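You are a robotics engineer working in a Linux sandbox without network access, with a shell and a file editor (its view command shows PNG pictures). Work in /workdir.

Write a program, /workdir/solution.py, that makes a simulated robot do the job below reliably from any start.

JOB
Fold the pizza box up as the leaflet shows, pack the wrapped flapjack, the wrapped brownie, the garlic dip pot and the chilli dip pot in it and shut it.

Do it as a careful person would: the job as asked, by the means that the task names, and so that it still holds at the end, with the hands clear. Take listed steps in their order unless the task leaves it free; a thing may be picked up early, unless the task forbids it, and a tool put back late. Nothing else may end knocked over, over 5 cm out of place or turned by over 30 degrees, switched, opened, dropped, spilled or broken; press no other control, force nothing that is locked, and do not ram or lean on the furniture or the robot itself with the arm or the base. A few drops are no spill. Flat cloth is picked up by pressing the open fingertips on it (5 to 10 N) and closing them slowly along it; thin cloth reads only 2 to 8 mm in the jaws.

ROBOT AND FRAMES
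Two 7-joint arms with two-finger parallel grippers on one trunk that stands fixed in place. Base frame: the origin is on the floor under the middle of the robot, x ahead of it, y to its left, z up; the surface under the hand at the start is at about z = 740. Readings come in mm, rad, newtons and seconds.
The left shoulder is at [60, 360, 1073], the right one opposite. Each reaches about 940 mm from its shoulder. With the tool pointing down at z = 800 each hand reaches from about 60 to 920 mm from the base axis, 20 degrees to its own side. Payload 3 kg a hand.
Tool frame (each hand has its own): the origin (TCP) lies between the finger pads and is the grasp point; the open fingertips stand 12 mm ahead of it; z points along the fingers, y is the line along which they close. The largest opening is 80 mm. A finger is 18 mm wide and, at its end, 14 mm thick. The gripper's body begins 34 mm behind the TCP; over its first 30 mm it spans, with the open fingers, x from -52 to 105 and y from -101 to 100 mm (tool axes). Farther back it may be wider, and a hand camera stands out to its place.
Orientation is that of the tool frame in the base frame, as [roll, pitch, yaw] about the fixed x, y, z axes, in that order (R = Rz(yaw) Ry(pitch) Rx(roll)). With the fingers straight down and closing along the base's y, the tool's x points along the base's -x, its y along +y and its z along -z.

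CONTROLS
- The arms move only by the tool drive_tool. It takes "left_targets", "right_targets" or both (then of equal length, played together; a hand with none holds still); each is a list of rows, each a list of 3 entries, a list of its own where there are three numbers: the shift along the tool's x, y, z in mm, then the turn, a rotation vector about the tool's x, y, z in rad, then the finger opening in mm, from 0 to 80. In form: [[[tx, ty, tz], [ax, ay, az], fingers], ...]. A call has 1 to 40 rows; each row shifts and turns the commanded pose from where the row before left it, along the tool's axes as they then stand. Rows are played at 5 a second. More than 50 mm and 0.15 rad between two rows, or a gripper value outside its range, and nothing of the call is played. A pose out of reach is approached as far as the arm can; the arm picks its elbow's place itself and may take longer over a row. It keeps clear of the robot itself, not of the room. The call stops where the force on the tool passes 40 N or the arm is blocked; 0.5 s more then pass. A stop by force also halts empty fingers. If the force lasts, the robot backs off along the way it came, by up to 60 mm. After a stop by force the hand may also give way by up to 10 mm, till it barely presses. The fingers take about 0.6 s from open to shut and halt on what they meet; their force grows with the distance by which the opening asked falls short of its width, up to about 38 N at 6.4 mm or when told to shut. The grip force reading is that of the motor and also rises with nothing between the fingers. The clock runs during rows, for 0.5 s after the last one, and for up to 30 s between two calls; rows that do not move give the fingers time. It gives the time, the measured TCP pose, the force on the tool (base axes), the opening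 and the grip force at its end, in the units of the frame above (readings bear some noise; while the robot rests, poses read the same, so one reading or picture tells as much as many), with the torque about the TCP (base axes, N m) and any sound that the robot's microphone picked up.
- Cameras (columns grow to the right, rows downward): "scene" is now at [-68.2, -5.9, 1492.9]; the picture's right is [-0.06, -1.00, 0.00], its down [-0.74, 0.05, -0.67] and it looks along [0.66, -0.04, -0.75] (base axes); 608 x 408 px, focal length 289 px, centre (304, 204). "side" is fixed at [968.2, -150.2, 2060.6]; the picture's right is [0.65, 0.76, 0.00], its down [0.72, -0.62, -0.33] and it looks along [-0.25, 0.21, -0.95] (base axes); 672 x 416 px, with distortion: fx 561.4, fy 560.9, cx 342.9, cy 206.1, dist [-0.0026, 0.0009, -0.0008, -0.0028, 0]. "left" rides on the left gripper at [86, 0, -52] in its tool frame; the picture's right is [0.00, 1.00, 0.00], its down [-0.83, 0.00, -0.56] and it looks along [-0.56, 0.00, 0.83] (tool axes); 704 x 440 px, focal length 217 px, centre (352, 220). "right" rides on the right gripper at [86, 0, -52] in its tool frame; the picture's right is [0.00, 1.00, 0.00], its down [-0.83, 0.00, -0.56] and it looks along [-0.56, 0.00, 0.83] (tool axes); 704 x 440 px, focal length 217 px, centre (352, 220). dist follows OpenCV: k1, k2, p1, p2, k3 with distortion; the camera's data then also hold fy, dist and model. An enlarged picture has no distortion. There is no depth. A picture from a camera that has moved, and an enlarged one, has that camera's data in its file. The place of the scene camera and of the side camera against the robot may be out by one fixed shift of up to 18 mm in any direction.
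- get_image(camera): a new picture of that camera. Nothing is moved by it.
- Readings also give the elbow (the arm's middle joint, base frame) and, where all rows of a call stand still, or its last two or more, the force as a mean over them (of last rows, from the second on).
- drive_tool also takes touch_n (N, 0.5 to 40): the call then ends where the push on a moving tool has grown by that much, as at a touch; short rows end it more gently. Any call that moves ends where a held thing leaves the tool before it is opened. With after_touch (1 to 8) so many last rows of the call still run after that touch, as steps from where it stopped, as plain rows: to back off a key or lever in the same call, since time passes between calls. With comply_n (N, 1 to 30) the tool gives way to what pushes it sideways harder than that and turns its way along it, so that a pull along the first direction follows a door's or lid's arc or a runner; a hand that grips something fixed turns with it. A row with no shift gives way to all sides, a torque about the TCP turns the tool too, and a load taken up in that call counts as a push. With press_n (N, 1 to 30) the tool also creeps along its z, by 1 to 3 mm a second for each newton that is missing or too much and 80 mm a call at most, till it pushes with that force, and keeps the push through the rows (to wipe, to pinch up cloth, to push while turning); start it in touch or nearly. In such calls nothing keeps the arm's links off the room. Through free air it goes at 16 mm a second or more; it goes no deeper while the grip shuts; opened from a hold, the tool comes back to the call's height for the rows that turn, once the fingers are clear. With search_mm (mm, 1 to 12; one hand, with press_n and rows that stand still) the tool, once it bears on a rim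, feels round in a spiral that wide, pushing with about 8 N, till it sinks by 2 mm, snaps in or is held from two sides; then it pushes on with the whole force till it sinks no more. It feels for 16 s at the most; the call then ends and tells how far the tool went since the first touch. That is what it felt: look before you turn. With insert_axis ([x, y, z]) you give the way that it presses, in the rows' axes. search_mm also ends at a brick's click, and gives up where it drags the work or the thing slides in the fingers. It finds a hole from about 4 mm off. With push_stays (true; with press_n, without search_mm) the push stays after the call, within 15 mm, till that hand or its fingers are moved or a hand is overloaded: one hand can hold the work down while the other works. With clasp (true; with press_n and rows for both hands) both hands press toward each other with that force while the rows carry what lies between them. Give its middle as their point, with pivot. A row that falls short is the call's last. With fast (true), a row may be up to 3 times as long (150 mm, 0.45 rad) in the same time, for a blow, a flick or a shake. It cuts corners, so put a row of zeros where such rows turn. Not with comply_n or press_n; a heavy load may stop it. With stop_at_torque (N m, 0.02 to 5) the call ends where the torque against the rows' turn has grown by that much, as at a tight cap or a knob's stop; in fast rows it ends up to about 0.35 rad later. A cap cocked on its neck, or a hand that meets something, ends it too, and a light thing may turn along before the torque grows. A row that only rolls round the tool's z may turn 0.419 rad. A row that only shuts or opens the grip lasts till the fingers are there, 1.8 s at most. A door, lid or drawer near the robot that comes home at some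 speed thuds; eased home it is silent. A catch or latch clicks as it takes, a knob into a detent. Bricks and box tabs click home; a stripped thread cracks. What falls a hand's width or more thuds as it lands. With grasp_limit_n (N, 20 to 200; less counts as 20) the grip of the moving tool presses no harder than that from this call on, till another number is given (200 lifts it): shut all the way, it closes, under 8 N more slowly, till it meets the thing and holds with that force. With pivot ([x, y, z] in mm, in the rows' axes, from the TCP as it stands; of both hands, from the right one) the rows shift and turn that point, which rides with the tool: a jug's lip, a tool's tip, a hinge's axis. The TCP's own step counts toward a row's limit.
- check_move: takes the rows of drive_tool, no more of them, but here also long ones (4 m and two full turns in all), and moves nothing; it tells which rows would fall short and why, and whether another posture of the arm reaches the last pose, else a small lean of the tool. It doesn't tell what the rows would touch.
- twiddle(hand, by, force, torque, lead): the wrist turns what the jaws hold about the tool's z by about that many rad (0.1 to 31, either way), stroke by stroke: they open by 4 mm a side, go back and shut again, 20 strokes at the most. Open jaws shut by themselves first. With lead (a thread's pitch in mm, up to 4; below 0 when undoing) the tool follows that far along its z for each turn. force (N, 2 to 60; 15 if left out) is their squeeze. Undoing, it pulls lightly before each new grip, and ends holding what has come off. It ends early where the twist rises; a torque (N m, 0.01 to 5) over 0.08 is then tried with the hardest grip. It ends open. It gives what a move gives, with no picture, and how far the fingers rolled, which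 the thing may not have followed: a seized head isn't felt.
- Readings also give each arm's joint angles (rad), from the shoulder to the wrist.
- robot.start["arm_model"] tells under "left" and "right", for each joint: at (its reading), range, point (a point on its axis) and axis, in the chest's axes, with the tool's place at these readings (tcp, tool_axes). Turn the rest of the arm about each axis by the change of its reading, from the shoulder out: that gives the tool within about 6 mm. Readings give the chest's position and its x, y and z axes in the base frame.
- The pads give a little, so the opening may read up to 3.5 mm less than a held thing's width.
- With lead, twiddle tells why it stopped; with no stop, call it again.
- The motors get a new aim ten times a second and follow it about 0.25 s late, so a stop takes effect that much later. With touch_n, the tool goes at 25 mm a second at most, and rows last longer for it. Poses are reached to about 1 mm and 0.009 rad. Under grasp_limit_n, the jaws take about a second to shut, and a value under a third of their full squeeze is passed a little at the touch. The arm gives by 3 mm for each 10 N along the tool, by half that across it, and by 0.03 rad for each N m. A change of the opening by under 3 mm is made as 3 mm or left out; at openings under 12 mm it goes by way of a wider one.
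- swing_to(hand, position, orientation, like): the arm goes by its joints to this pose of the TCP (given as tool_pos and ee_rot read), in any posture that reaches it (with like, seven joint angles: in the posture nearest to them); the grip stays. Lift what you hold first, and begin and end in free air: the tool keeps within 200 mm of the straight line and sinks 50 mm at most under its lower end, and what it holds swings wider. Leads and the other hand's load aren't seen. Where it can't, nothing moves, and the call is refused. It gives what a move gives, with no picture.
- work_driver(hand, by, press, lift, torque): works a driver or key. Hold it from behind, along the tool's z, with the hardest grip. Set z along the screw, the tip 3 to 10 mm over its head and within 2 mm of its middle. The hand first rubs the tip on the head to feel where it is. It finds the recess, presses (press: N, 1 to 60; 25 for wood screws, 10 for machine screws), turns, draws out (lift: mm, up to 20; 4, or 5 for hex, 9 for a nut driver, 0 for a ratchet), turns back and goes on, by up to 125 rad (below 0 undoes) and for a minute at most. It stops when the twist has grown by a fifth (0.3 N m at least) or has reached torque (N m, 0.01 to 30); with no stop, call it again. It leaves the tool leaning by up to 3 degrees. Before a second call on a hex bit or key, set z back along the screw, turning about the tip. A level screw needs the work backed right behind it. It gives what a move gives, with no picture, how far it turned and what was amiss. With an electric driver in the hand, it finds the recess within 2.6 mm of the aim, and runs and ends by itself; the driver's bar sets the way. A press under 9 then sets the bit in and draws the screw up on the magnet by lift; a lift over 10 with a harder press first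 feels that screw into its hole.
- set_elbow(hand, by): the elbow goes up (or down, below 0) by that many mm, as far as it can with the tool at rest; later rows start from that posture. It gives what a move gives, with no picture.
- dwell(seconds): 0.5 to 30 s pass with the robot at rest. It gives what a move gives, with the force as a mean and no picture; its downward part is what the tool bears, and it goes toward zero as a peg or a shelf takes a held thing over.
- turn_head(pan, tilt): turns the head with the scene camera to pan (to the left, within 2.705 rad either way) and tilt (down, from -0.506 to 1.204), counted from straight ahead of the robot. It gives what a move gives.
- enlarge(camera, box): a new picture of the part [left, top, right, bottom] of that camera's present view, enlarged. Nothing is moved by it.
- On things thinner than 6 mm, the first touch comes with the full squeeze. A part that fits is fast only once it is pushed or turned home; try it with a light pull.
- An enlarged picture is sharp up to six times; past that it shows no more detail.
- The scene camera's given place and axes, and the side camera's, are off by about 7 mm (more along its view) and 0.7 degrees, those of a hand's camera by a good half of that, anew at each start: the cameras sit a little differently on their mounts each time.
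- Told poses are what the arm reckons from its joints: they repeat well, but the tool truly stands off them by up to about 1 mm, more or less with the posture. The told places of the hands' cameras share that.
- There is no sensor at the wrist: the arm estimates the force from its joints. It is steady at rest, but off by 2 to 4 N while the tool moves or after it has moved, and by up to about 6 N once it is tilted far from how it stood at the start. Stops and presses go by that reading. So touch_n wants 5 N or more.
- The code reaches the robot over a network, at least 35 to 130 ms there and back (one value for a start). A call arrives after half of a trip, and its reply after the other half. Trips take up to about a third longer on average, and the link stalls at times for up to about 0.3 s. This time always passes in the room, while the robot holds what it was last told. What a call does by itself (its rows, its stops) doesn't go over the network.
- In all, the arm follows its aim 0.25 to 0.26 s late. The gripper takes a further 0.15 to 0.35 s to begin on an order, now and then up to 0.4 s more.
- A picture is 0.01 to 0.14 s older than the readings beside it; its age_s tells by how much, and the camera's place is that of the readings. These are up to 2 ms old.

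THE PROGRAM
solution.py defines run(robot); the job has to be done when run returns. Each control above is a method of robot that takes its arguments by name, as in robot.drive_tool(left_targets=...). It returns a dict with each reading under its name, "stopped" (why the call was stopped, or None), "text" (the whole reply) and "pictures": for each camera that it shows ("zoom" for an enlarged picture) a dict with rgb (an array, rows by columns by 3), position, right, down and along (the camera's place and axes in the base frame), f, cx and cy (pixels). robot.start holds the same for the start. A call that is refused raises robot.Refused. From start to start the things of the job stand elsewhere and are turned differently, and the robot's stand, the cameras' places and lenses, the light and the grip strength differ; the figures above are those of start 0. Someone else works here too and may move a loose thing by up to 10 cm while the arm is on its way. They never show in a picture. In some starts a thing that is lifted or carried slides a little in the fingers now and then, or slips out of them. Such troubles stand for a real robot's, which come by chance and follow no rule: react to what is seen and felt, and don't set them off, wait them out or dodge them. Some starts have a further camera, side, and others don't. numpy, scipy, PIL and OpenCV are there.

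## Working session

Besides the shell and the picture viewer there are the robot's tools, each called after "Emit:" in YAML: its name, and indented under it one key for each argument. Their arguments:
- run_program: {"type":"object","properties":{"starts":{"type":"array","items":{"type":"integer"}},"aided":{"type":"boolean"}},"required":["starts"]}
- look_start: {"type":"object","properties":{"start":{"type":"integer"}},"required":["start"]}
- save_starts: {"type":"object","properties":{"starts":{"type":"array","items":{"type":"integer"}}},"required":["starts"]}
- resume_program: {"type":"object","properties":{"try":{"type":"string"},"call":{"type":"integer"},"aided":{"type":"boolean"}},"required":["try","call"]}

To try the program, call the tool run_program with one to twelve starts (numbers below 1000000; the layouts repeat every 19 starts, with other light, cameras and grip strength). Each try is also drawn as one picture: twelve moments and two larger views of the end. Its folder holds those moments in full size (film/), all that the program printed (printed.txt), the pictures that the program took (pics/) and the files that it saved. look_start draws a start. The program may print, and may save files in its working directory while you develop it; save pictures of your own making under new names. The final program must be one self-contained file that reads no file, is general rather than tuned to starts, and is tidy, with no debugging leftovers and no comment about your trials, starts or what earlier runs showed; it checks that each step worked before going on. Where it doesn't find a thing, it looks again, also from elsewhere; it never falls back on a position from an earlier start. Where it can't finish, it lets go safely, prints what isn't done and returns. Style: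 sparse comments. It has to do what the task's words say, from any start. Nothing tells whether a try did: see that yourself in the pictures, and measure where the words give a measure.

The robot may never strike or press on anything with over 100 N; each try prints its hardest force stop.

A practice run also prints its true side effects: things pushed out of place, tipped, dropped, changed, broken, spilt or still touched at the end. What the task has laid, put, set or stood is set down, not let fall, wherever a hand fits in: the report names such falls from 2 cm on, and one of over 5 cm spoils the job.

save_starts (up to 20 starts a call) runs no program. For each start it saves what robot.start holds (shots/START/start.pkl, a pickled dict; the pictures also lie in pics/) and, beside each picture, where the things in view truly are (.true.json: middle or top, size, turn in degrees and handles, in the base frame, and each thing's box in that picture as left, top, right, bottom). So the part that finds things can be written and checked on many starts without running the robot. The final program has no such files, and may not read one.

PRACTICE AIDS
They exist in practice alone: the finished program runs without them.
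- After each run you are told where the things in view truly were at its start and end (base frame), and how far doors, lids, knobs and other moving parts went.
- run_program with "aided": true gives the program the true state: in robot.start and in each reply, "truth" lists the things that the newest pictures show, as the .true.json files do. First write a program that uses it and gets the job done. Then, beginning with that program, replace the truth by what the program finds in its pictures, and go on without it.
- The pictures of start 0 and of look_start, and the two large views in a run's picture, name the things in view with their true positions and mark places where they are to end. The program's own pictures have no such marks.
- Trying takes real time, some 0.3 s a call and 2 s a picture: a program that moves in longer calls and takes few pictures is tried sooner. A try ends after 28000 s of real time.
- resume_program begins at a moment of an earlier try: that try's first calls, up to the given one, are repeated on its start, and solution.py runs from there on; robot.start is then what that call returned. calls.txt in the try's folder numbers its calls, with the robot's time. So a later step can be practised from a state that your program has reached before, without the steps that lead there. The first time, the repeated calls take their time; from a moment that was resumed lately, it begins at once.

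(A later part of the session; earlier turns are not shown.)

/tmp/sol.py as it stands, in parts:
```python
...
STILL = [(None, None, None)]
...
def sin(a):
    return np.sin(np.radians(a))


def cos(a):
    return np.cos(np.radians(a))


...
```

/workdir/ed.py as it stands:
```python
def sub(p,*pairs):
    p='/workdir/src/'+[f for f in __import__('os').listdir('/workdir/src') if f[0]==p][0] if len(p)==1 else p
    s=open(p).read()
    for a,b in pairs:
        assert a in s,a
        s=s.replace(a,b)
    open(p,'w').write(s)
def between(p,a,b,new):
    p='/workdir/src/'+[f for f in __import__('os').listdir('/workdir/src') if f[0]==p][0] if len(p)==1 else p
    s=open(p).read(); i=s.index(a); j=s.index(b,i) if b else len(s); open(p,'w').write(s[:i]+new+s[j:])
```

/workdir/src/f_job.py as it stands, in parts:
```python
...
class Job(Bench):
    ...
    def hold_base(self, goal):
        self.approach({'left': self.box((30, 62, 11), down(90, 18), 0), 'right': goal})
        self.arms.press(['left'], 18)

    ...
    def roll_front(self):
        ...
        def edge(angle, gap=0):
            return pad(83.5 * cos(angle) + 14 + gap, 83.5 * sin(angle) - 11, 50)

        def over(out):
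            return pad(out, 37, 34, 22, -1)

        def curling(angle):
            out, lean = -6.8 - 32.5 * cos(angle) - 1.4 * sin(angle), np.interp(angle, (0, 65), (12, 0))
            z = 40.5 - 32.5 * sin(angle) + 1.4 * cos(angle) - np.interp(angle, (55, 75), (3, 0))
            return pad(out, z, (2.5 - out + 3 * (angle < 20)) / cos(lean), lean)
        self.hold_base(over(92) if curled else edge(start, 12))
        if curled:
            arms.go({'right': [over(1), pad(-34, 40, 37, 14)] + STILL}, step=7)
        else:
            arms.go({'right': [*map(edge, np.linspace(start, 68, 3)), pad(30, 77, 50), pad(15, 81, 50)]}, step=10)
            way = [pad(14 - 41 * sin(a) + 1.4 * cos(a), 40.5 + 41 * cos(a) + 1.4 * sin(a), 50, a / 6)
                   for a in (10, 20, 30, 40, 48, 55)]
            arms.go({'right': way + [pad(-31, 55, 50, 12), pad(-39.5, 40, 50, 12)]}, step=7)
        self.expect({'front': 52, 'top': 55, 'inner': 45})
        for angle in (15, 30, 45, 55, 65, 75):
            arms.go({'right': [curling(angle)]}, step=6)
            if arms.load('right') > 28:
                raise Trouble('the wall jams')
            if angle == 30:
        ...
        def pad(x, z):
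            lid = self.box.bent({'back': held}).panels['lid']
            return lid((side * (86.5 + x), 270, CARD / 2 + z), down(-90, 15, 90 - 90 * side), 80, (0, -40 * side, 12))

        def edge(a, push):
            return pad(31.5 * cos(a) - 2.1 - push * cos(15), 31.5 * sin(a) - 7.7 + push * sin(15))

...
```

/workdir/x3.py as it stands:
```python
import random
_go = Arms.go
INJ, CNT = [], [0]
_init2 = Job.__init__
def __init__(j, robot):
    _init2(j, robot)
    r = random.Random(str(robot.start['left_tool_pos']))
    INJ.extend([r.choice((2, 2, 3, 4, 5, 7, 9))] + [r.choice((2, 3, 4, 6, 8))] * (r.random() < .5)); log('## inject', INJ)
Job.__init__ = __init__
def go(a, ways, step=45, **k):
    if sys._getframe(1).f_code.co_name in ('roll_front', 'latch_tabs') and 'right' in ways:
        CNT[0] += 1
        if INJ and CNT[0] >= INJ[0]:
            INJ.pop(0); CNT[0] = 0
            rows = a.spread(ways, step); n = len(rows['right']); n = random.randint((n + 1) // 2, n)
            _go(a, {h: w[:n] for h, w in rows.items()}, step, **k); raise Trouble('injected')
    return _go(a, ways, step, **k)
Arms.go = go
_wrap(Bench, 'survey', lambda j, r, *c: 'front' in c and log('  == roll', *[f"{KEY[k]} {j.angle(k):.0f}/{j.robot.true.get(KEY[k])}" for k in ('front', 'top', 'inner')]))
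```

```bash
cd /workdir; ./S 104 'inject|== roll|PRINT|#### back wall|Trace' | cut -c1-130
```

```text
--- runs/104_start161
## inject [2]
 == roll Fw 8/7.6 Top 0/1.3 In 0/-0.0
 == roll Fw 45/42.2 Top 0/7.0 In 0/1.4
PRINT front wall rolled over: injected
 == roll Fw 59/50.6 Top 0/16.8 In 0/0.9
 == roll Fw 87/89.3 Top 88/80.2 In 103/98.6
#### back wall up @269 t=427.0
--- runs/104_start162
## inject [7, 4]
 == roll Fw 8/7.8 Top 0/1.1 In 0/0.0
 == roll Fw 45/43.9 Top 0/2.0 In 0/1.4
PRINT front wall rolled over: injected
 == roll Fw 50/51.2 Top 34/54.6 In 55/32.6
PRINT front wall rolled over: injected
 == roll Fw 52/51.2 Top 49/43.2 In 46/51.7
PRINT front wall rolled over: the wall jams
 == roll Fw 51/51.2 Top 55/54.7 In 46/44.1
PRINT front wall rolled over: the wall jams
 == roll Fw 51/51.2 Top 57/54.7 In 49/50.7
PRINT Not done: front wall rolled over, back wall up, right wing in, left wing in, flap in, wrapped flapjack packed, wrapped brown
--- runs/104_start163
## inject [4]
 == roll Fw 8/7.2 Top 0/1.4 In 0/0.1
 == roll Fw 47/39.0 Top 0/15.5 In 0/1.4
PRINT front wall rolled over: injected
 == roll Fw 49/51.2 Top 59/49.9 In 45/9.1
 == roll Fw 85/89.3 Top 69/80.2 In 97/98.5
#### back wall up @275 t=454.1
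--- runs/104_start164
## inject [9]
PRINT moving the box: stopped in row 10 (right hand): the force on the tool passed its limit at 40 N (the readings are from after 
 == roll Fw 8/7.3 Top 0/1.4 In 0/0.0
 == roll Fw 45/43.1 Top 0/5.7 In 0/1.4
PRINT front wall rolled over: injected
 == roll Fw 50/52.1 Top 50/57.0 In 48/39.5
 == roll Fw 86/89.3 Top 63/80.5 In 96/98.3
#### back wall up @281 t=444.1
--- runs/104_start165
## inject [7, 6]
 == roll Fw 8/7.3 Top 0/0.4 In 0/-0.0
 == roll Fw 46/43.4 Top 0/6.6 In 0/1.4
PRINT front wall rolled over: injected
 == roll Fw 49/52.0 Top 37/56.5 In 52/27.3
PRINT front wall rolled over: injected
 == roll Fw 50/52.1 Top 58/56.1 In 53/57.2
PRINT front wall rolled over: the wall jams
 == roll Fw 51/52.1 Top 56/56.2 In 50/50.8
PRINT front wall rolled over: stopped in row 2 (right hand): the force on the tool passed its limit at 48 N (the readings are from
 == roll Fw 50/52.1 Top 57/56.1 In 51/53.4
PRINT Not done: front wall rolled over, back wall up, right wing in, left wing in, flap in, wrapped flapjack packed, wrapped brown
--- runs/104_start166
## inject [9, 2]
 == roll Fw 7/7.4 Top 0/0.3 In 0/-0.0
 == roll Fw 46/39.0 Top 0/14.2 In 0/1.4
PRINT front wall rolled over: injected
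 == roll Fw 66/89.6 Top 63/70.2 In 47/107.8
PRINT front wall rolled over: injected
 == roll Fw 51/52.3 Top 59/56.3 In 57/62.5
PRINT front wall rolled over: the wall jams
 == roll Fw 51/52.3 Top 59/57.5 In 54/57.0
PRINT front wall rolled over: the wall jams
 == roll Fw 51/52.3 Top 59/57.5 In 54/56.4
PRINT Not done: front wall rolled over, back wall up, right wing in, left wing in, flap in, wrapped flapjack packed, wrapped brown
--- runs/104_start167
## inject [5]
PRINT moving the box: stopped in row 30 (right hand): the force on the tool passed its limit at 40 N (the readings are from after 
 == roll Fw 8/7.5 Top 0/1.4 In 0/0.0
 == roll Fw 46/38.6 Top 0/15.2 In 0/1.4
PRINT front wall rolled over: injected
 == roll Fw 48/51.4 Top 35/55.7 In 48/16.4
 == roll Fw 85/89.3 Top 68/79.4 In 97/99.4
#### back wall up @266 t=413.1
--- runs/104_start168
## inject [4]
PRINT moving the box: stopped in row 13 (right hand): the force on the tool passed its limit at 40 N (the readings are from after 
PRINT moving the box: stopped in row 13 (right hand): the force on the tool passed its limit at 40 N (the readings are from after 
PRINT moving the box: stopped in row 6 (right hand): the force on the tool passed its limit at 40 N (the readings are from after t
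 == roll Fw 8/7.4 Top 0/1.4 In 0/-0.0
 == roll Fw 46/38.4 Top 0/16.2 In 0/1.4
PRINT front wall rolled over: injected
 == roll Fw 47/49.8 Top 56/51.0 In 43/3.7
 == roll Fw 86/89.3 Top 64/79.9 In 96/98.9
#### back wall up @291 t=444.9
--- runs/104_start169
## inject [4, 8]
 == roll Fw 7/7.5 Top 0/0.3 In 0/-0.0
 == roll Fw 45/44.5 Top 0/2.1 In 0/1.4
PRINT front wall rolled over: injected
 == roll Fw 49/51.4 Top 60/41.8 In 46/19.4
PRINT front wall rolled over: injected
 == roll Fw 48/51.9 Top 39/55.6 In 58/38.3
PRINT front wall rolled over: the wall jams
 == roll Fw 49/52.0 Top 48/55.6 In 49/38.3
PRINT front wall rolled over: the wall jams
 == roll Fw 49/52.0 Top 50/55.6 In 47/38.3
PRINT Not done: front wall rolled over, back wall up, right wing in, left wing in, flap in, wrapped flapjack packed, wrapped brown
--- runs/104_start170
## inject [5, 8]
 == roll Fw 8/7.4 Top 0/1.4 In 0/0.0
 == roll Fw 45/42.0 Top 0/8.3 In 0/1.4
PRINT front wall rolled over: injected
 == roll Fw 49/51.8 Top 41/47.4 In 39/24.3
PRINT front wall rolled over: injected
 == roll Fw 49/52.0 Top 51/55.9 In 44/35.5
 == roll Fw 85/89.3 Top 74/79.2 In 98/99.5
#### back wall up @289 t=458.0
--- runs/104_start172
## inject [5]
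 == roll Fw 8/7.5 Top 0/1.4 In 0/0.0
 == roll Fw 44/44.1 Top 0/1.4 In 0/1.4
PRINT front wall rolled over: injected
 == roll Fw 49/51.5 Top 58/55.8 In 44/9.5
 == roll Fw 85/89.3 Top 65/79.5 In 96/99.3
#### back wall up @292 t=476.4
--- runs/104_start173
## inject [5]
PRINT front ears in: stopped in row 9 (left hand): the force on the tool passed its limit at 40 N (the readings are from after the
 == roll Fw 8/7.6 Top 0/1.1 In 0/0.0
 == roll Fw 45/43.2 Top 0/4.6 In 0/1.4
PRINT front wall rolled over: injected
 == roll Fw 49/51.3 Top 37/56.0 In 40/13.3
 == roll Fw 86/89.3 Top 65/79.4 In 96/99.3
#### back wall up @286 t=471.5
```

```bash
cd /workdir && for s in 169 162 165; do echo "--- $s"; ./R 104_start$s 'injected' | grep -v "travel\|glance\|survey\|press" | cut -c1-150 | head -42; done
```

```text
--- 169
PRINT front wall rolled over: injected
[213 357] let_go:821 l[30 63 6]F[0 1 18]o0g20 r[-47 -80 24]F[-1 -2 1]o61 Fw=68.9 Top=51.4 In=20.5 Lfe=89.8
[214 359] let_go:825 l[29 78 46]F[1 -1 0]o0g21 r[-47 -85 70]F[0 0 -2]o60 box=[563 212 742 -7 0] Fw=51.4 Top=41.8
 == roll Fw 49/51.4 Top 60/41.8 In 46/19.4
[225 375] approach:809<hold_base:1062 l[29 62 11]F[1 -1 3]o0g20 r[-47 -172 43]F[1 -1 0]o34 
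[228 382] roll_front:1099 (lF[-3 0 19]) r[-47 -80 37]F[1 -1 2]o38 box=[565 212 741 -7 0] Fw=90.7 Top=68.3 In=26.9
[229 383] roll_front:1107 (lF[-3 0 19]) r[-47 -80 28]F[0 1 3]o45 Top=78.6 In=31.8
[230 385] roll_front:1107 (lF[-3 0 19]) r[-48 -79 22]F[-2 -1 2]o39 Top=88.4 In=33.8
[231 386] roll_front:1112 l[28 62 59]F[1 0 0]o0g21 
[232 388] roll_front:1113 l[30 219 100]F[1 -1 1]o0g21 
[233 389] roll_front:1107 r[-47 -82 16]F[1 -1 4]o31 box=[565 214 741 -7 0] Ls=90.1 Fw=87.7 Top=97.4 In=41.4
[234 391] roll_front:1107 r[-47 -83 13]F[2 0 3]o29 Rfe=89.4 In=47.4
[235 392] roll_front:1107 r[-47 -86 12]F[0 -3 4]o23g5 In=58.6
[236 393] roll_front:1107 r[-47 -89 11]F[1 -1 1]o22g14 box=[565 212 741 -7 0] Top=95.7 In=61.6
[237 395] latch_tabs:1123<roll_front:1114 r[-47 -93 12]F[0 -1 1]o19g22 box=[565 209 742 -7 0] Fw=89.8 Top=82.5 In=79.5
PRINT front wall rolled over: injected
[238 397] let_go:821 l[29 220 99]F[1 0 1]o0g20 r[-47 -92 11]F[0 -1 0]o70 box=[565 206 742 -7 0] Fw=56.8 Top=60.2 In=40.2
[239 398] let_go:825 l[29 235 147]F[1 0 0]o0g20 r[-47 -93 61]F[2 1 -2]o70 Fw=51.9 Top=55.6 In=38.3
 == roll Fw 48/51.9 Top 39/55.6 In 58/38.3
[250 415] approach:809<hold_base:1062 l[30 62 11]F[0 -1 1]o0g20 r[-48 -173 43]F[1 -1 0]o34 
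[252 421] roll_front:1099 (lF[-2 0 16]) r[-48 -79 45]F[-3 -6 19]o38 Fw=90.6
[253 422] roll_front:1107 (lF[-1 0 15]) r[-47 -78 44]F[-8 -5 29]o45 Fw=86.7
PRINT front wall rolled over: the wall jams
[254 425] let_go:821 l[30 63 5]F[-2 0 16]o0g20 r[-47 -79 44]F[0 -2 0]o61 Fw=73.8
[255 427] let_go:825 l[29 77 47]F[1 -1 -2]o0g20 r[-48 -88 76]F[1 -1 0]o61 box=[567 216 741 -7 0] Fw=52.0
 == roll Fw 49/52.0 Top 48/55.6 In 49/38.3
[266 443] approach:809<hold_base:1062 l[30 62 11]F[1 0 2]o0g20 r[-47 -172 44]F[-1 0 0]o34 
[269 450] roll_front:1099 (lF[-4 -1 19]) r[-47 -80 45]F[0 -2 16]o37 Fw=89.9
[270 451] roll_front:1107 (lF[-3 -1 18]) r[-47 -78 44]F[-4 -5 28]o45 Fw=85.2
PRINT front wall rolled over: the wall jams
[271 454] let_go:821 l[31 62 5]F[-4 -1 20]o0g20 r[-45 -79 44]F[1 0 0]o61 Fw=73.3
[272 455] let_go:825 l[29 78 45]F[0 0 0]o0g20 r[-47 -87 77]F[1 -2 -2]o61 box=[568 223 742 -8 0] Fw=52.0
 == roll Fw 49/52.0 Top 50/55.6 In 47/38.3
[280 464] let_go:821 l[-20 131 250]F[0 0 1]o0g21 r[19 -146 250]F[1 0 -1]o61 
[281 465] let_go:825 l[-20 131 300]F[0 1 0]o0g20 r[20 -146 301]F[0 -1 -1]o61 
PRINT Not done: front wall rolled over, back wall up, right wing in, left wing in, flap in, wrapped flapjack packed, wrapped brownie packed, garlic di
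END 465.4 cpu 20 {'box': array([568., 223., 742., -8., 0.]), 'wrapped flapjack': array([607., -171., 761., -108., 0.]), 'wrapped brownie': array([680.
--- 162
PRINT front wall rolled over: injected
[237 391] let_go:821 l[30 220 100]F[-2 2 2]o0g32 r[-48 -87 10]F[2 0 1]o70 Fw=59.8 Top=63.6 In=35.4
[238 392] let_go:825 l[30 235 147]F[0 0 0]o0g32 r[-49 -87 60]F[2 0 0]o70 Fw=51.2 Top=54.6 In=32.6
 == roll Fw 50/51.2 Top 34/54.6 In 55/32.6
[249 408] approach:809<hold_base:1062 l[30 61 10]F[0 0 2]o0g31 r[-48 -173 43]F[2 0 1]o34 
[252 416] roll_front:1099 (lF[-5 -1 18]) r[-49 -81 36]F[2 -1 2]o37 Fw=88.3 Top=64.9 In=35.6
[253 417] roll_front:1107 (lF[-4 -1 18]) r[-49 -80 28]F[3 -1 2]o45 Fw=82.3 Top=75.3 In=41.5
[254 418] roll_front:1107 (lF[-4 -1 18]) r[-49 -80 25]F[1 -4 10]o43g20 Top=58.0 In=60.8
[255 419] roll_front:1112 l[31 61 60]F[-2 -1 1]o0g32 (rF[3 -2 9]) box=[564 175 742 -6 0] Fw=74.7 In=67.0
[256 421] roll_front:1113 l[31 221 101]F[0 -1 1]o0g32 (rF[2 -2 8]) 
[257 422] roll_front:1107 r[-48 -80 23]F[0 -3 13]o38g26 Fw=76.8 Top=32.7 In=97.2
PRINT front wall rolled over: injected
[258 425] let_go:821 l[30 220 100]F[-1 0 1]o0g32 r[-48 -81 23]F[2 0 0]o61 box=[565 177 742 -6 0] Fw=54.3 Top=43.1 In=51.7
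[259 426] let_go:825 l[30 235 148]F[0 1 2]o0g32 r[-48 -85 67]F[1 0 0]o61 Fw=51.2
 == roll Fw 52/51.2 Top 49/43.2 In 46/51.7
[271 444] approach:809<hold_base:1062 l[30 61 11]F[0 1 1]o0g32 r[-49 -172 44]F[2 0 0]o34 
[274 452] roll_front:1099 (lF[-4 1 18]) r[-48 -79 47]F[-1 -2 22]o36 Fw=86.1 Top=72.6
[275 453] roll_front:1107 (lF[-3 2 17]) r[-48 -78 45]F[-4 -3 35]o44 Fw=81.5 Top=80.5 In=44.5
PRINT front wall rolled over: the wall jams
[276 456] let_go:821 l[31 62 6]F[-5 1 18]o0g31 r[-48 -78 48]F[2 -1 1]o61 Fw=67.4 Top=57.6
[277 458] let_go:825 l[30 77 46]F[-1 1 1]o0g31 r[-49 -88 76]F[2 0 1]o60 box=[566 186 742 -6 0] Fw=51.2 Top=54.7
 == roll Fw 51/51.2 Top 55/54.7 In 46/44.1
[288 474] approach:809<hold_base:1062 l[30 62 11]F[-1 -1 2]o0g32 r[-49 -173 43]F[3 0 1]o34 
[291 481] roll_front:1099 (lF[-5 0 18]) r[-48 -80 44]F[-1 -4 19]o37 Fw=87.7 In=50.7
[292 482] roll_front:1107 (lF[-4 0 17]) r[-48 -78 43]F[-5 -7 32]o45 Fw=83.4
PRINT front wall rolled over: the wall jams
[293 485] let_go:821 l[31 62 6]F[-5 0 18]o0g32 r[-47 -79 43]F[2 -2 0]o61 Fw=70.2
[294 487] let_go:825 l[30 77 46]F[0 1 0]o0g32 r[-49 -88 77]F[3 1 1]o61 box=[567 193 742 -7 0] Fw=51.2
 == roll Fw 51/51.2 Top 57/54.7 In 49/50.7
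[302 496] let_go:821 l[-18 131 251]F[-3 0 2]o0g32 r[16 -145 250]F[1 -1 1]o61 
[303 497] let_go:825 l[-17 131 301]F[0 0 2]o0g32 r[17 -146 300]F[3 0 0]o61 
PRINT Not done: front wall rolled over, back wall up, right wing in, left wing in, flap in, wrapped flapjack packed, wrapped brownie packed, garlic di
END 497.4 cpu 21 {'box': array([567., 193., 742., -7., 0.]), 'wrapped flapjack': array([629., -196., 761., 132., 0.]), 'wrapped brownie': array([572.,
--- 165
PRINT front wall rolled over: injected
[222 357] let_go:821 l[28 220 99]F[0 1 -1]o0g21 r[-47 -86 10]F[0 1 2]o70 box=[553 232 742 -6 0] Fw=62.6 Top=68.1 In=30.4
[223 359] let_go:825 l[30 236 147]F[0 0 -1]o0g21 r[-48 -85 59]F[0 1 0]o70 box=[553 234 742 -6 0] Fw=52.0 Top=56.5 In=27.3
 == roll Fw 49/52.0 Top 37/56.5 In 52/27.3
[234 374] approach:809<hold_base:1062 l[29 62 11]F[-1 0 0]o0g20 r[-48 -171 42]F[0 1 2]o34 
[236 380] roll_front:1099 (lF[-3 -1 14]) r[-48 -79 37]F[-1 -1 3]o38 Fw=90.6 Top=66.9 In=29.3
[237 382] roll_front:1107 (lF[-3 -1 14]) r[-48 -78 28]F[3 0 2]o45 Fw=83.7 Top=80.2 In=35.0
[238 383] roll_front:1107 (lF[-2 0 14]) r[-48 -80 20]F[0 -4 3]o43g24 Fw=79.3 Top=66.2 In=54.0
[239 385] roll_front:1112 l[28 62 59]F[0 0 -1]o0g21 box=[554 239 742 -6 0] Fw=75.0 Top=64.4 In=60.6
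[240 386] roll_front:1113 l[29 220 99]F[1 0 0]o0g21 
[241 388] roll_front:1107 r[-47 -80 16]F[1 1 4]o38g19 Fw=79.0 Top=45.8 In=87.0
[242 389] roll_front:1107 r[-48 -82 12]F[-1 2 4]o32g15 box=[554 236 742 -6 1] Fw=83.5 Top=28.1 In=110.8
[243 390] roll_front:1107 r[-48 -85 9]F[-1 0 0]o22 STOP stopped in row 1 (right hand): the held thing left the tool; the commanded pose is now the mea
[244 391] roll_front:1107 l[30 220 100]F[0 0 0]o0g21 r[-49 -87 10]F[1 1 2]o24 box=[553 234 742 -6 0] Top=70.8 In=88.1
PRINT front wall rolled over: injected
[245 393] let_go:821 l[30 220 100]F[0 0 0]o0g22 r[-49 -87 10]F[1 0 2]o70 Fw=52.1 Top=56.1 In=57.3
[246 394] let_go:825 l[30 236 148]F[1 -1 0]o0g21 r[-49 -87 60]F[0 1 1]o70 
 == roll Fw 50/52.1 Top 58/56.1 In 53/57.2
[257 410] approach:809<hold_base:1062 l[30 62 11]F[-1 1 -1]o0g21 r[-49 -173 43]F[0 1 1]o34 
[260 417] roll_front:1099 (lF[-5 -1 16]) r[-49 -79 47]F[-3 -1 20]o36 Fw=86.9 Top=73.8
[261 418] roll_front:1107 (lF[-5 -1 15]) r[-49 -76 46]F[-5 -2 32]o44 Fw=83.7 Top=80.4 In=51.6
PRINT front wall rolled over: the wall jams
[262 421] let_go:821 l[31 62 5]F[-6 -1 16]o0g21 r[-47 -78 48]F[1 0 1]o62 Fw=68.0 Top=59.3
[263 422] let_go:825 l[30 77 45]F[0 0 -2]o0g21 r[-49 -88 76]F[0 1 0]o61 box=[553 238 742 -7 0] Fw=52.1 Top=56.2
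 == roll Fw 51/52.1 Top 56/56.2 In 50/50.8
[274 438] approach:809<hold_base:1062 l[30 62 11]F[0 0 0]o0g21 r[-49 -172 43]F[0 0 0]o34 
[277 445] roll_front:1099 (lF[-3 -1 15]) r[-50 -78 47]F[-5 -3 21]o37 Fw=89.8 In=53.4
[278 446] roll_front:1107 r[-49 -78 45]F[-1 0 2]o45 STOP stopped in row 2 (right hand): the force on the tool passed its limit at 48 N (the readings a
PRINT front wall rolled over: stopped in row 2 (right hand): the force on the tool passed its limit at 48 N (the readings are from after the stop); th
[279 447] let_go:821 l[31 63 6]F[1 1 3]o0g21 r[-49 -78 44]F[-1 1 1]o61 Fw=52.4
[280 449] let_go:825 l[31 78 52]F[-1 0 -2]o0g21 r[-49 -89 92]F[0 -1 0]o61 
 == roll Fw 50/52.1 Top 57/56.1 In 51/53.4
[288 458] let_go:821 l[-21 127 249]F[-1 -1 -1]o0g21 r[17 -152 249]F[0 1 1]o61 
[289 459] let_go:825 l[-21 127 299]F[0 -1 -2]o0g21 r[17 -153 299]F[-1 0 1]o61 
PRINT Not done: front wall rolled over, back wall up, right wing in, left wing in, flap in, wrapped flapjack packed, wrapped brownie packed, garlic di
END 458.9 cpu 19 {'box': array([556., 250., 742., -8., 0.]), 'wrapped flapjack': array([517., -102., 761., -93., 0.]), 'wrapped brownie': array([594.,
```

```bash
cd /workdir && ./R 104_start173 '#### front ears' '#### front wall eased' | cut -c1-170; ./R 104_start166 '#### front wall rolled' | grep -v "travel\|glance\|press" | cut -c1-150 | sed -n '10,34p'
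```

```text
#### front ears in @165 t=271.0
[166 275] travel:199<approach:807 l[0 55 76]F[-1 -1 0]o0g23 r[143 -96 76]F[0 1 1]o0g22 
 == glance @168 err [0.3 0.2 0.6] [0.96] 
[169 279] approach:809<fold_ears:1031 l[0 55 10]F[-1 -1 1]o0g23 r[143 -96 15]F[-1 2 1]o0g22 
[170 281] press:221<fold_ears:1033 l[1 55 5]F[-5 -1 11]o0g23 
[171 284] fold_ears:1037 (lF[-4 -2 10]) r[63 -71 17]F[-1 0 1]o0g23 Rfe=153.4
[172 288] wait:139<fold_ears:1038 (lF[-4 -1 10]) 
[173 290] fold_ears:1039 (lF[-3 0 11]) r[65 -109 16]F[0 1 1]o0g23 Rs=86.4 Rfe=88.0
[174 293] travel:199<fold_ears:1036 (lF[-3 -1 10]) r[-145 -98 17]F[-1 1 1]o0g23 
[175 295] fold_ears:1037 r[-64 -100 16]F[-1 1 0]o0g23 STOP stopped in row 9 (left hand): the force on the tool passed its limit at 40 N (the readings are from ['stopped i
PRINT front ears in: stopped in row 9 (left hand): the force on the tool passed its limit at 40 N (the readings are from after the stop); the commanded pose is now the me
[176 297] let_go:821 l[2 56 5]F[-1 -1 1]o70 r[-65 -100 16]F[-1 0 1]o0g23 box=[543 127 741 -11 0] Lfe=81.7
[177 298] let_go:825 l[1 66 54]F[-2 -2 -1]o70 r[-64 -109 64]F[0 1 1]o0g23 Lfe=60.5
[178 301] travel:199<survey:783 l[-155 114 249]F[-2 0 -1]o70 r[-104 -161 250]F[-2 0 2]o0g22 
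[179 302] untwist:211<survey:785 l[-155 114 250]F[-2 0 -1]o70 [-0.2 -0.5 0.5 2.7 0.3 0.9 -1.5] 
[182 305] travel:199<survey:783 l[-25 137 249]F[0 0 -2]o70 r[26 -138 250]F[-1 1 0]o0g22 
 == survey @185 [543.3 127.7 -10.6] err [0.3 -0.3 0.4] [1.0] Rfe 87/87.7 Lfe 52/60.5 
[186 309] travel:199<approach:807 l[-1 55 76]F[-1 1 0]o0g21 r[-141 -110 76]F[-1 0 0]o0g23 
 == glance @188 err [0.3 -0.3 0.4] [0.97] 
[189 313] approach:809<fold_ears:1031 l[-1 54 9]F[-1 0 1]o0g22 r[-142 -110 16]F[-1 0 1]o0g23 
[190 315] press:221<fold_ears:1033 l[-1 54 5]F[-4 0 14]o0g21 
[191 317] fold_ears:1037 (lF[-3 0 13]) r[-65 -73 16]F[-1 -2 1]o0g23 Ls=86.5 Lfe=158.0
[192 322] wait:139<fold_ears:1038 (lF[-3 0 13]) 
[193 323] fold_ears:1039 (lF[-4 0 14]) r[-67 -111 16]F[0 1 0]o0g23 Ls=84.9 Lfe=91.3
[194 326] travel:199<survey:783 l[-157 113 249]F[-1 -1 -1]o0g22 r[-105 -163 250]F[0 0 1]o0g22 
[195 329] untwist:211<survey:785 l[-157 113 250]F[-2 -1 1]o0g21 [0.5 -0.5 -0.3 2.7 -0.2 0.9 -1.2] 
[198 331] travel:199<survey:783 l[-26 137 249]F[-1 0 0]o0g21 r[26 -138 249]F[-1 1 1]o0g22 
 == survey @201 [543.5 127.8 -10.7] err [0.5 -0.2 0.3] [0.99] Rfe 90/87.7 Lfe 89/90.7 
#### front wall eased @201 t=331.4
[220 359] roll_front:1107 l[29 221 100]F[2 -1 -1]o0g31 r[-48 -82 17]F[-1 0 4]o34 STOP stopped in row 2 (right hand): the held thing left the tool; the
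[221 360] roll_front:1107 l[29 221 100]F[2 -1 -1]o0g31 r[-48 -82 17]F[-1 0 3]o34 STOP stopped in row 1 (right hand): the held thing left the tool; the
[222 361] roll_front:1107 l[30 220 100]F[2 0 -2]o0g32 r[-48 -82 17]F[-2 -2 8]o34 
[223 362] roll_front:1107 r[-49 -82 16]F[0 0 4]o30 STOP stopped in row 1 (right hand): the held thing left the tool; the commanded pose is now the mea
[224 364] roll_front:1107 l[30 220 100]F[2 0 -1]o0g31 r[-49 -85 12]F[0 1 4]o29 In=46.7
[225 365] roll_front:1107 r[-48 -88 10]F[-2 -1 4]o24g5 In=55.8 Lfe=89.8
[226 366] roll_front:1107 r[-49 -90 10]F[0 -1 4]o22g19 Rfe=89.5 Fw=89.2 Top=94.3 In=62.5
[227 368] latch_tabs:1123<roll_front:1114 r[-48 -94 11]F[-1 -1 4]o9g40 Top=71.8 In=108.4
PRINT front wall rolled over: injected
[228 371] let_go:821 l[30 220 100]F[2 -1 -2]o0g32 r[-49 -95 11]F[0 -1 0]o70 Top=70.2
[229 372] let_go:825 l[30 236 148]F[1 1 -2]o0g31 r[-49 -94 59]F[0 -1 0]o70 
 == survey @236 [572.3 170.9 -7.2] err [-0.7 -0.1 -0.2] [0.91] Fw 66/89.6 
 == roll Fw 66/89.6 Top 63/70.2 In 47/107.8
[240 387] approach:809<hold_base:1062 l[31 62 11]F[1 -1 0]o0g31 r[-48 -174 42]F[1 2 0]o34 
[242 393] roll_front:1099 (lF[-4 0 16]) r[-49 -82 34]F[0 1 0]o37 
[243 395] roll_front:1107 (lF[-3 0 15]) r[-49 -81 30]F[2 0 0]o44 
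PRINT front wall rolled over: injected
[244 396] let_go:821 l[32 62 6]F[-3 0 15]o0g31 r[-48 -81 30]F[2 0 0]o61 
[245 398] let_go:825 l[30 77 47]F[1 0 -1]o0g31 r[-49 -91 79]F[0 -1 2]o61 Fw=52.3 Top=56.3 In=62.5
 == survey @252 [573. 172.4 -7.3] err [-1. 0.4 -0.3] [0.97] Fw 51/52.3 
 == roll Fw 51/52.3 Top 59/56.3 In 57/62.5
[256 413] approach:809<hold_base:1062 l[30 62 11]F[1 -1 1]o0g31 r[-49 -174 42]F[1 -1 -1]o34 
[259 420] roll_front:1099 (lF[-2 0 16]) r[-48 -80 46]F[-2 -2 22]o37 box=[575 173 741 -7 0] Fw=86.5 Top=67.7
[260 421] roll_front:1107 (lF[-1 -1 16]) r[-47 -79 45]F[-6 -7 36]o45 Fw=81.3 Top=72.7 In=57.4
PRINT front wall rolled over: the wall jams
```

```bash
cd /workdir && python3 - <<'E'
from ed import *
between('f',"        def over(out):","        else:\n            arms.go({'right': [*map(edge","""        def curling(angle):
            \"\"\"A wall that has been curled before springs less, so the outer finger has to keep it upright.\"\"\"
            radius, gap, lean = (29, 1.5, 0) if curled else (32.5, 2.5 + 3 * (angle < 20), max(0, 12 - angle * 12 / 65))
            out = -6.8 - radius * cos(angle) - 1.4 * sin(angle)
            z = 40.5 - radius * sin(angle) + 1.4 * cos(angle) - np.interp(angle, (55, 75), (3, 0))
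            return pad(out, z, (gap - out) / cos(lean), lean)
        self.hold_base(pad(44, 46, 62, 20) if curled else edge(start, 12))
        if curled:
            arms.go({'right': [pad(-28, 46, opening, 20) for opening in range(62, 31, -6)] + STILL}, step=7)
""")
E
sed -n '/def roll_front/,/def latch_tabs/p' src/f_job.py
sed -i 's/INJ.extend(.*log(/INJ.extend([r.choice((3, 4, 5, 7, 9, 9)), r.choice((3, 4, 6, 8, 8))]); log(/' x3.py; grep INJ.extend x3.py
./build dev "until=back wall up" extra=x3.py
```

```text
    def roll_front(self):
        """The back of one finger stands the wall up and tips it over; the jaws then close on it."""
        arms, pad, start, curled = self.arms, self.on_front, self.angle('front'), self.angle('inner') > 20

        def edge(angle, gap=0):
            return pad(83.5 * cos(angle) + 14 + gap, 83.5 * sin(angle) - 11, 50)

        def curling(angle):
            """A wall that has been curled before springs less, so the outer finger has to keep it upright."""
            radius, gap, lean = (29, 1.5, 0) if curled else (32.5, 2.5 + 3 * (angle < 20), max(0, 12 - angle * 12 / 65))
            out = -6.8 - radius * cos(angle) - 1.4 * sin(angle)
            z = 40.5 - radius * sin(angle) + 1.4 * cos(angle) - np.interp(angle, (55, 75), (3, 0))
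            return pad(out, z, (gap - out) / cos(lean), lean)
        self.hold_base(pad(44, 46, 62, 20) if curled else edge(start, 12))
        if curled:
            arms.go({'right': [pad(-28, 46, opening, 20) for opening in range(62, 31, -6)] + STILL}, step=7)
        else:
            arms.go({'right': [*map(edge, np.linspace(start, 68, 3)), pad(30, 77, 50), pad(15, 81, 50)]}, step=10)
            way = [pad(14 - 41 * sin(a) + 1.4 * cos(a), 40.5 + 41 * cos(a) + 1.4 * sin(a), 50, a / 6)
                   for a in (10, 20, 30, 40, 48, 55)]
            arms.go({'right': way + [pad(-31, 55, 50, 12), pad(-39.5, 40, 50, 12)]}, step=7)
        self.expect({'front': 52, 'top': 55, 'inner': 45})
        for angle in (15, 30, 45, 55, 65, 75):
            arms.go({'right': [curling(angle)]}, step=6)
            if arms.load('right') > 28:
                raise Trouble('the wall jams')
            if angle == 30:
                with suppress(Trouble):  # the box may jerk as it is released
                    arms.go({'left': arms.up('left', 60)})
                arms.go({'left': arms.up('left', 60) + [self.box((30, 220, 100), down(90, 18))]})
        self.latch_tabs()

    def latch_tabs(self):
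    INJ.extend([r.choice((3, 4, 5, 7, 9, 9)), r.choice((3, 4, 6, 8, 8))]); log('## inject', INJ)
```

Emit:
run_program:
  starts: [162,165,166,169,174,175,176,177,178,179]
  aided: true

```text
start 162: the program ran to its end; ended at 534 s after 324 calls; force stops 1, the hardest at 40 N; side effects: none; picture: runs/105_start162/film.png
truly, at the start (base frame, mm): pizza box middle [668.0, 189.0, 741.0], turned -5.0 degrees; wrapped flapjack middle [629.0, -196.0, 761.0], turned 132.0 degrees; pizza box inside top [668.0, 191.0, 743.0], turned -5.0 degrees; wrapped brownie middle [572.0, -248.0, 763.0], turned 132.0 degrees; garlic dip pot middle [717.0, -173.0, 765.0], turned 132.0 degrees; chilli dip pot middle [661.0, -111.0, 765.0], turned 132.0 degrees; pizza box left side middle [557.0, 199.0, 741.0], turned to 0.0 degrees (shut 90.0, open 0.0); pizza box front wall middle [658.0, 73.0, 741.0], turned to -0.0 degrees (shut 90.0, open 0.0); pizza box left front ear middle [548.0, 82.0, 741.0], turned to 0.0 degrees (shut 90.0, open 0.0); pizza box wall top middle [657.0, 51.0, 741.0], turned to 0.0 degrees (shut 90.0, open 0.0); pizza box back wall middle [678.0, 305.0, 741.0], turned to 0.0 degrees (shut 90.0, open 0.0); pizza box left back ear middle [568.0, 314.0, 741.0], turned to 0.0 degrees (shut 90.0, open 0.0); pizza box right side middle [779.0, 180.0, 741.0], turned to 0.0 degrees (shut 90.0, open 0.0); pizza box inner wall middle [655.0, 28.0, 741.0], turned to 0.0 degrees (shut 90.0, open 0.0); pizza box right front ear middle [769.0, 63.0, 741.0], turned to 0.0 degrees (shut 90.0, open 0.0); pizza box right back ear middle [788.0, 295.0, 741.0], turned to 0.0 degrees (shut 90.0, open 0.0)
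truly, at the end (base frame, mm): pizza box middle [566.0, 203.0, 742.0], turned -8.0 degrees; wrapped flapjack middle [629.0, -196.0, 761.0], turned 132.0 degrees; pizza box inside top [567.0, 204.0, 743.0], turned -8.0 degrees; wrapped brownie middle [572.0, -248.0, 763.0], turned 132.0 degrees; garlic dip pot middle [717.0, -173.0, 765.0], turned 132.0 degrees; chilli dip pot middle [661.0, -111.0, 765.0], turned 132.0 degrees; pizza box inner wall middle [552.0, 95.0, 792.0], turned to 62.6 degrees (shut 90.0, open 0.0); pizza box wall top middle [550.0, 82.0, 775.0], turned to 22.9 degrees (shut 90.0, open 0.0); pizza box left back ear middle [510.0, 304.0, 761.0], turned to 90.9 degrees (shut 90.0, open 0.0); pizza box front wall middle [552.0, 95.0, 757.0], turned to 51.5 degrees (shut 90.0, open 0.0); pizza box right front ear middle [623.0, 100.0, 764.0], turned to 88.3 degrees (shut 90.0, open 0.0); pizza box right back ear middle [650.0, 286.0, 764.0], turned to 89.8 degrees (shut 90.0, open 0.0); pizza box left front ear middle [487.0, 119.0, 761.0], turned to 89.2 degrees (shut 90.0, open 0.0); pizza box back wall middle [582.0, 318.0, 742.0], turned to -0.0 degrees (shut 90.0, open 0.0); pizza box left side middle [476.0, 215.0, 761.0], turned to 90.0 degrees (shut 90.0, open 0.0); pizza box lid middle [596.0, 428.0, 741.0], turned to 0.0 degrees (shut 90.0, open 0.0)
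truly, parts that move: pizza box left side turns from 90 (shut) to 0 (open) degrees: 0 at the start, 0 to 158.2 on the way, 90 at the end; pizza box front wall turns from 90 (shut) to 0 (open) degrees: -0 at the start, -0 to 91.5 on the way, 51.5 at the end; pizza box left front ear turns from 90 (shut) to 0 (open) degrees: 0 at the start, -68.4 to 160.5 on the way, 89.2 at the end; pizza box wall top turns from 90 (shut) to 0 (open) degrees: 0 at the start, -4 to 97.8 on the way, 22.9 at the end; pizza box back wall turns from 90 (shut) to 0 (open) degrees: 0 at the start, -2.4 to 9.1 on the way, -0 at the end; pizza box left back ear turns from 90 (shut) to 0 (open) degrees: 0 at the start, -71.3 to 158.6 on the way, 90.9 at the end; pizza box right side turns from 90 (shut) to 0 (open) degrees: 0 at the start, 0 to 155 on the way, 82.6 at the end; pizza box inner wall turns from 90 (shut) to 0 (open) degrees: 0 at the start, 0 to 108.9 on the way, 62.6 at the end
front wall rolled over: injected
front wall rolled over: stopped in row 2 (left hand): the force on the tool passed its limit at 40 N (the read
front wall rolled over: injected
front wall rolled over: the wall jams
Not done: front wall rolled over, back wall up, right wing in, left wing in, flap in, wrapped flapjack packed,

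start 165: the program ran to its end; ended at 522 s after 332 calls; force stops 1, the hardest at 40 N; side effects: none; picture: runs/105_start165/film.png
truly, at the start (base frame, mm): pizza box middle [570.0, 191.0, 741.0], turned 60.0 degrees; wrapped flapjack middle [517.0, -102.0, 761.0], turned -93.0 degrees; pizza box inside top [569.0, 191.0, 743.0], turned 60.0 degrees; wrapped brownie middle [594.0, -107.0, 763.0], turned -93.0 degrees; garlic dip pot middle [439.0, -56.0, 765.0], turned -93.0 degrees; chilli dip pot middle [434.0, -140.0, 765.0], turned -93.0 degrees; pizza box back wall middle [470.0, 249.0, 741.0], turned to 0.0 degrees (shut 90.0, open 0.0); pizza box left back ear middle [415.0, 153.0, 741.0], turned to 0.0 degrees (shut 90.0, open 0.0); burner cap middle [595.0, -360.0, 748.0], turned -90.0 degrees; small flame crown middle [515.0, -360.0, 757.0], turned -90.0 degrees; pizza box right back ear middle [527.0, 345.0, 741.0], turned to 0.0 degrees (shut 90.0, open 0.0); pizza box lid middle [374.0, 305.0, 741.0], turned to 0.0 degrees (shut 90.0, open 0.0); pizza box left side middle [514.0, 95.0, 741.0], turned to 0.0 degrees (shut 90.0, open 0.0); pizza box right side middle [626.0, 287.0, 741.0], turned to 0.0 degrees (shut 90.0, open 0.0); pizza box left lid wing middle [320.0, 219.0, 741.0], turned to 0.0 degrees (shut 90.0, open 0.0); green board middle [516.0, -102.0, 745.0], turned -93.0 degrees
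truly, at the end (base frame, mm): pizza box middle [536.0, 241.0, 742.0], turned -10.0 degrees; wrapped flapjack middle [517.0, -102.0, 761.0], turned -93.0 degrees; pizza box inside top [536.0, 242.0, 743.0], turned -10.0 degrees; wrapped brownie middle [594.0, -107.0, 763.0], turned -93.0 degrees; garlic dip pot middle [439.0, -56.0, 765.0], turned -93.0 degrees; chilli dip pot middle [434.0, -140.0, 765.0], turned -93.0 degrees; pizza box inner wall middle [517.0, 136.0, 791.0], turned to 57.7 degrees (shut 90.0, open 0.0); pizza box wall top middle [515.0, 122.0, 776.0], turned to 30.4 degrees (shut 90.0, open 0.0); pizza box left back ear middle [484.0, 345.0, 761.0], turned to 90.1 degrees (shut 90.0, open 0.0); pizza box front wall middle [517.0, 134.0, 757.0], turned to 52.0 degrees (shut 90.0, open 0.0); pizza box right front ear middle [586.0, 137.0, 761.0], turned to 89.4 degrees (shut 90.0, open 0.0); pizza box right back ear middle [620.0, 320.0, 761.0], turned to 90.3 degrees (shut 90.0, open 0.0); pizza box left front ear middle [453.0, 160.0, 761.0], turned to 88.6 degrees (shut 90.0, open 0.0); pizza box back wall middle [556.0, 355.0, 741.0], turned to -0.0 degrees (shut 90.0, open 0.0); pizza box left side middle [446.0, 257.0, 761.0], turned to 89.6 degrees (shut 90.0, open 0.0); pizza box lid middle [575.0, 465.0, 741.0], turned to 0.0 degrees (shut 90.0, open 0.0)
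truly, parts that move: pizza box back wall turns from 90 (shut) to 0 (open) degrees: 0 at the start, -8.6 to 9 on the way, -0 at the end; pizza box left back ear turns from 90 (shut) to 0 (open) degrees: 0 at the start, -70.3 to 157.8 on the way, 90.1 at the end; pizza box right back ear turns from 90 (shut) to 0 (open) degrees: 0 at the start, -72.2 to 156.9 on the way, 90.3 at the end; pizza box lid turns from 90 (shut) to 0 (open) degrees: 0 at the start, -6.5 to 0.1 on the way, 0 at the end; pizza box left side turns from 90 (shut) to 0 (open) degrees: 0 at the start, 0 to 157.9 on the way, 89.6 at the end; pizza box right side turns from 90 (shut) to 0 (open) degrees: 0 at the start, 0 to 158.5 on the way, 90 at the end; pizza box left lid wing turns from 90 (shut) to 0 (open) degrees: 0 at the start, 0 to 1.4 on the way, 1.3 at the end; pizza box right lid wing turns from 90 (shut) to 0 (open) degrees: 0 at the start, 0 to 1.4 on the way, 1.3 at the end
front wall rolled over: injected
front wall rolled over: injected
front wall rolled over: stopped in row 3 (right hand): the held thing left the tool; the commanded pose is now
front wall rolled over: the wall jams
Not done: front wall rolled over, back wall up, right wing in, left wing in, flap in, wrapped flapjack packed,

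start 166: the program ran to its end; ended at 446 s after 278 calls; force stops 0; side effects: none; picture: runs/105_start166/film.png
truly, at the start (base frame, mm): pizza box middle [621.0, 213.0, 741.0], turned 128.0 degrees; wrapped flapjack middle [616.0, -192.0, 761.0], turned 4.0 degrees; pizza box inside top [619.0, 212.0, 743.0], turned 128.0 degrees; wrapped brownie middle [611.0, -115.0, 763.0], turned 4.0 degrees; garlic dip pot middle [580.0, -276.0, 765.0], turned 4.0 degrees; chilli dip pot middle [664.0, -270.0, 765.0], turned 4.0 degrees; pizza box back wall middle [530.0, 141.0, 741.0], turned to 0.0 degrees (shut 90.0, open 0.0); pizza box right back ear middle [461.0, 228.0, 741.0], turned to 0.0 degrees (shut 90.0, open 0.0); pizza box left back ear middle [599.0, 54.0, 741.0], turned to 0.0 degrees (shut 90.0, open 0.0); pizza box lid middle [443.0, 72.0, 741.0], turned to 0.0 degrees (shut 90.0, open 0.0); pizza box right side middle [552.0, 300.0, 741.0], turned to 0.0 degrees (shut 90.0, open 0.0); pizza box left side middle [690.0, 126.0, 741.0], turned to 0.0 degrees (shut 90.0, open 0.0); pizza box right lid wing middle [377.0, 150.0, 741.0], turned to 0.0 degrees (shut 90.0, open 0.0); pizza box left lid wing middle [504.0, -10.0, 741.0], turned to 0.0 degrees (shut 90.0, open 0.0); small flame crown middle [565.0, -410.0, 757.0], turned -90.0 degrees; burner cap middle [645.0, -410.0, 748.0], turned -90.0 degrees
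truly, at the end (base frame, mm): pizza box middle [582.0, 184.0, 742.0], turned -7.0 degrees; wrapped flapjack middle [616.0, -192.0, 761.0], turned 4.0 degrees; pizza box inside top [582.0, 186.0, 743.0], turned -7.0 degrees; wrapped brownie middle [611.0, -115.0, 763.0], turned 4.0 degrees; garlic dip pot middle [580.0, -276.0, 765.0], turned 4.0 degrees; chilli dip pot middle [664.0, -270.0, 765.0], turned 4.0 degrees; pizza box wall top middle [570.0, 91.0, 781.0], turned to 79.9 degrees (shut 90.0, open 0.0); pizza box front wall middle [570.0, 88.0, 761.0], turned to 89.3 degrees (shut 90.0, open 0.0); pizza box inner wall middle [570.0, 95.0, 763.0], turned to 98.8 degrees (shut 90.0, open 0.0); pizza box left back ear middle [525.0, 285.0, 761.0], turned to 90.6 degrees (shut 90.0, open 0.0); pizza box right front ear middle [637.0, 83.0, 761.0], turned to 89.5 degrees (shut 90.0, open 0.0); pizza box left front ear middle [503.0, 100.0, 761.0], turned to 89.5 degrees (shut 90.0, open 0.0); pizza box back wall middle [596.0, 299.0, 742.0], turned to 0.0 degrees (shut 90.0, open 0.0); pizza box right back ear middle [662.0, 269.0, 761.0], turned to 88.7 degrees (shut 90.0, open 0.0); pizza box lid middle [610.0, 410.0, 741.0], turned to -0.0 degrees (shut 90.0, open 0.0); pizza box left side middle [491.0, 195.0, 761.0], turned to 90.1 degrees (shut 90.0, open 0.0)
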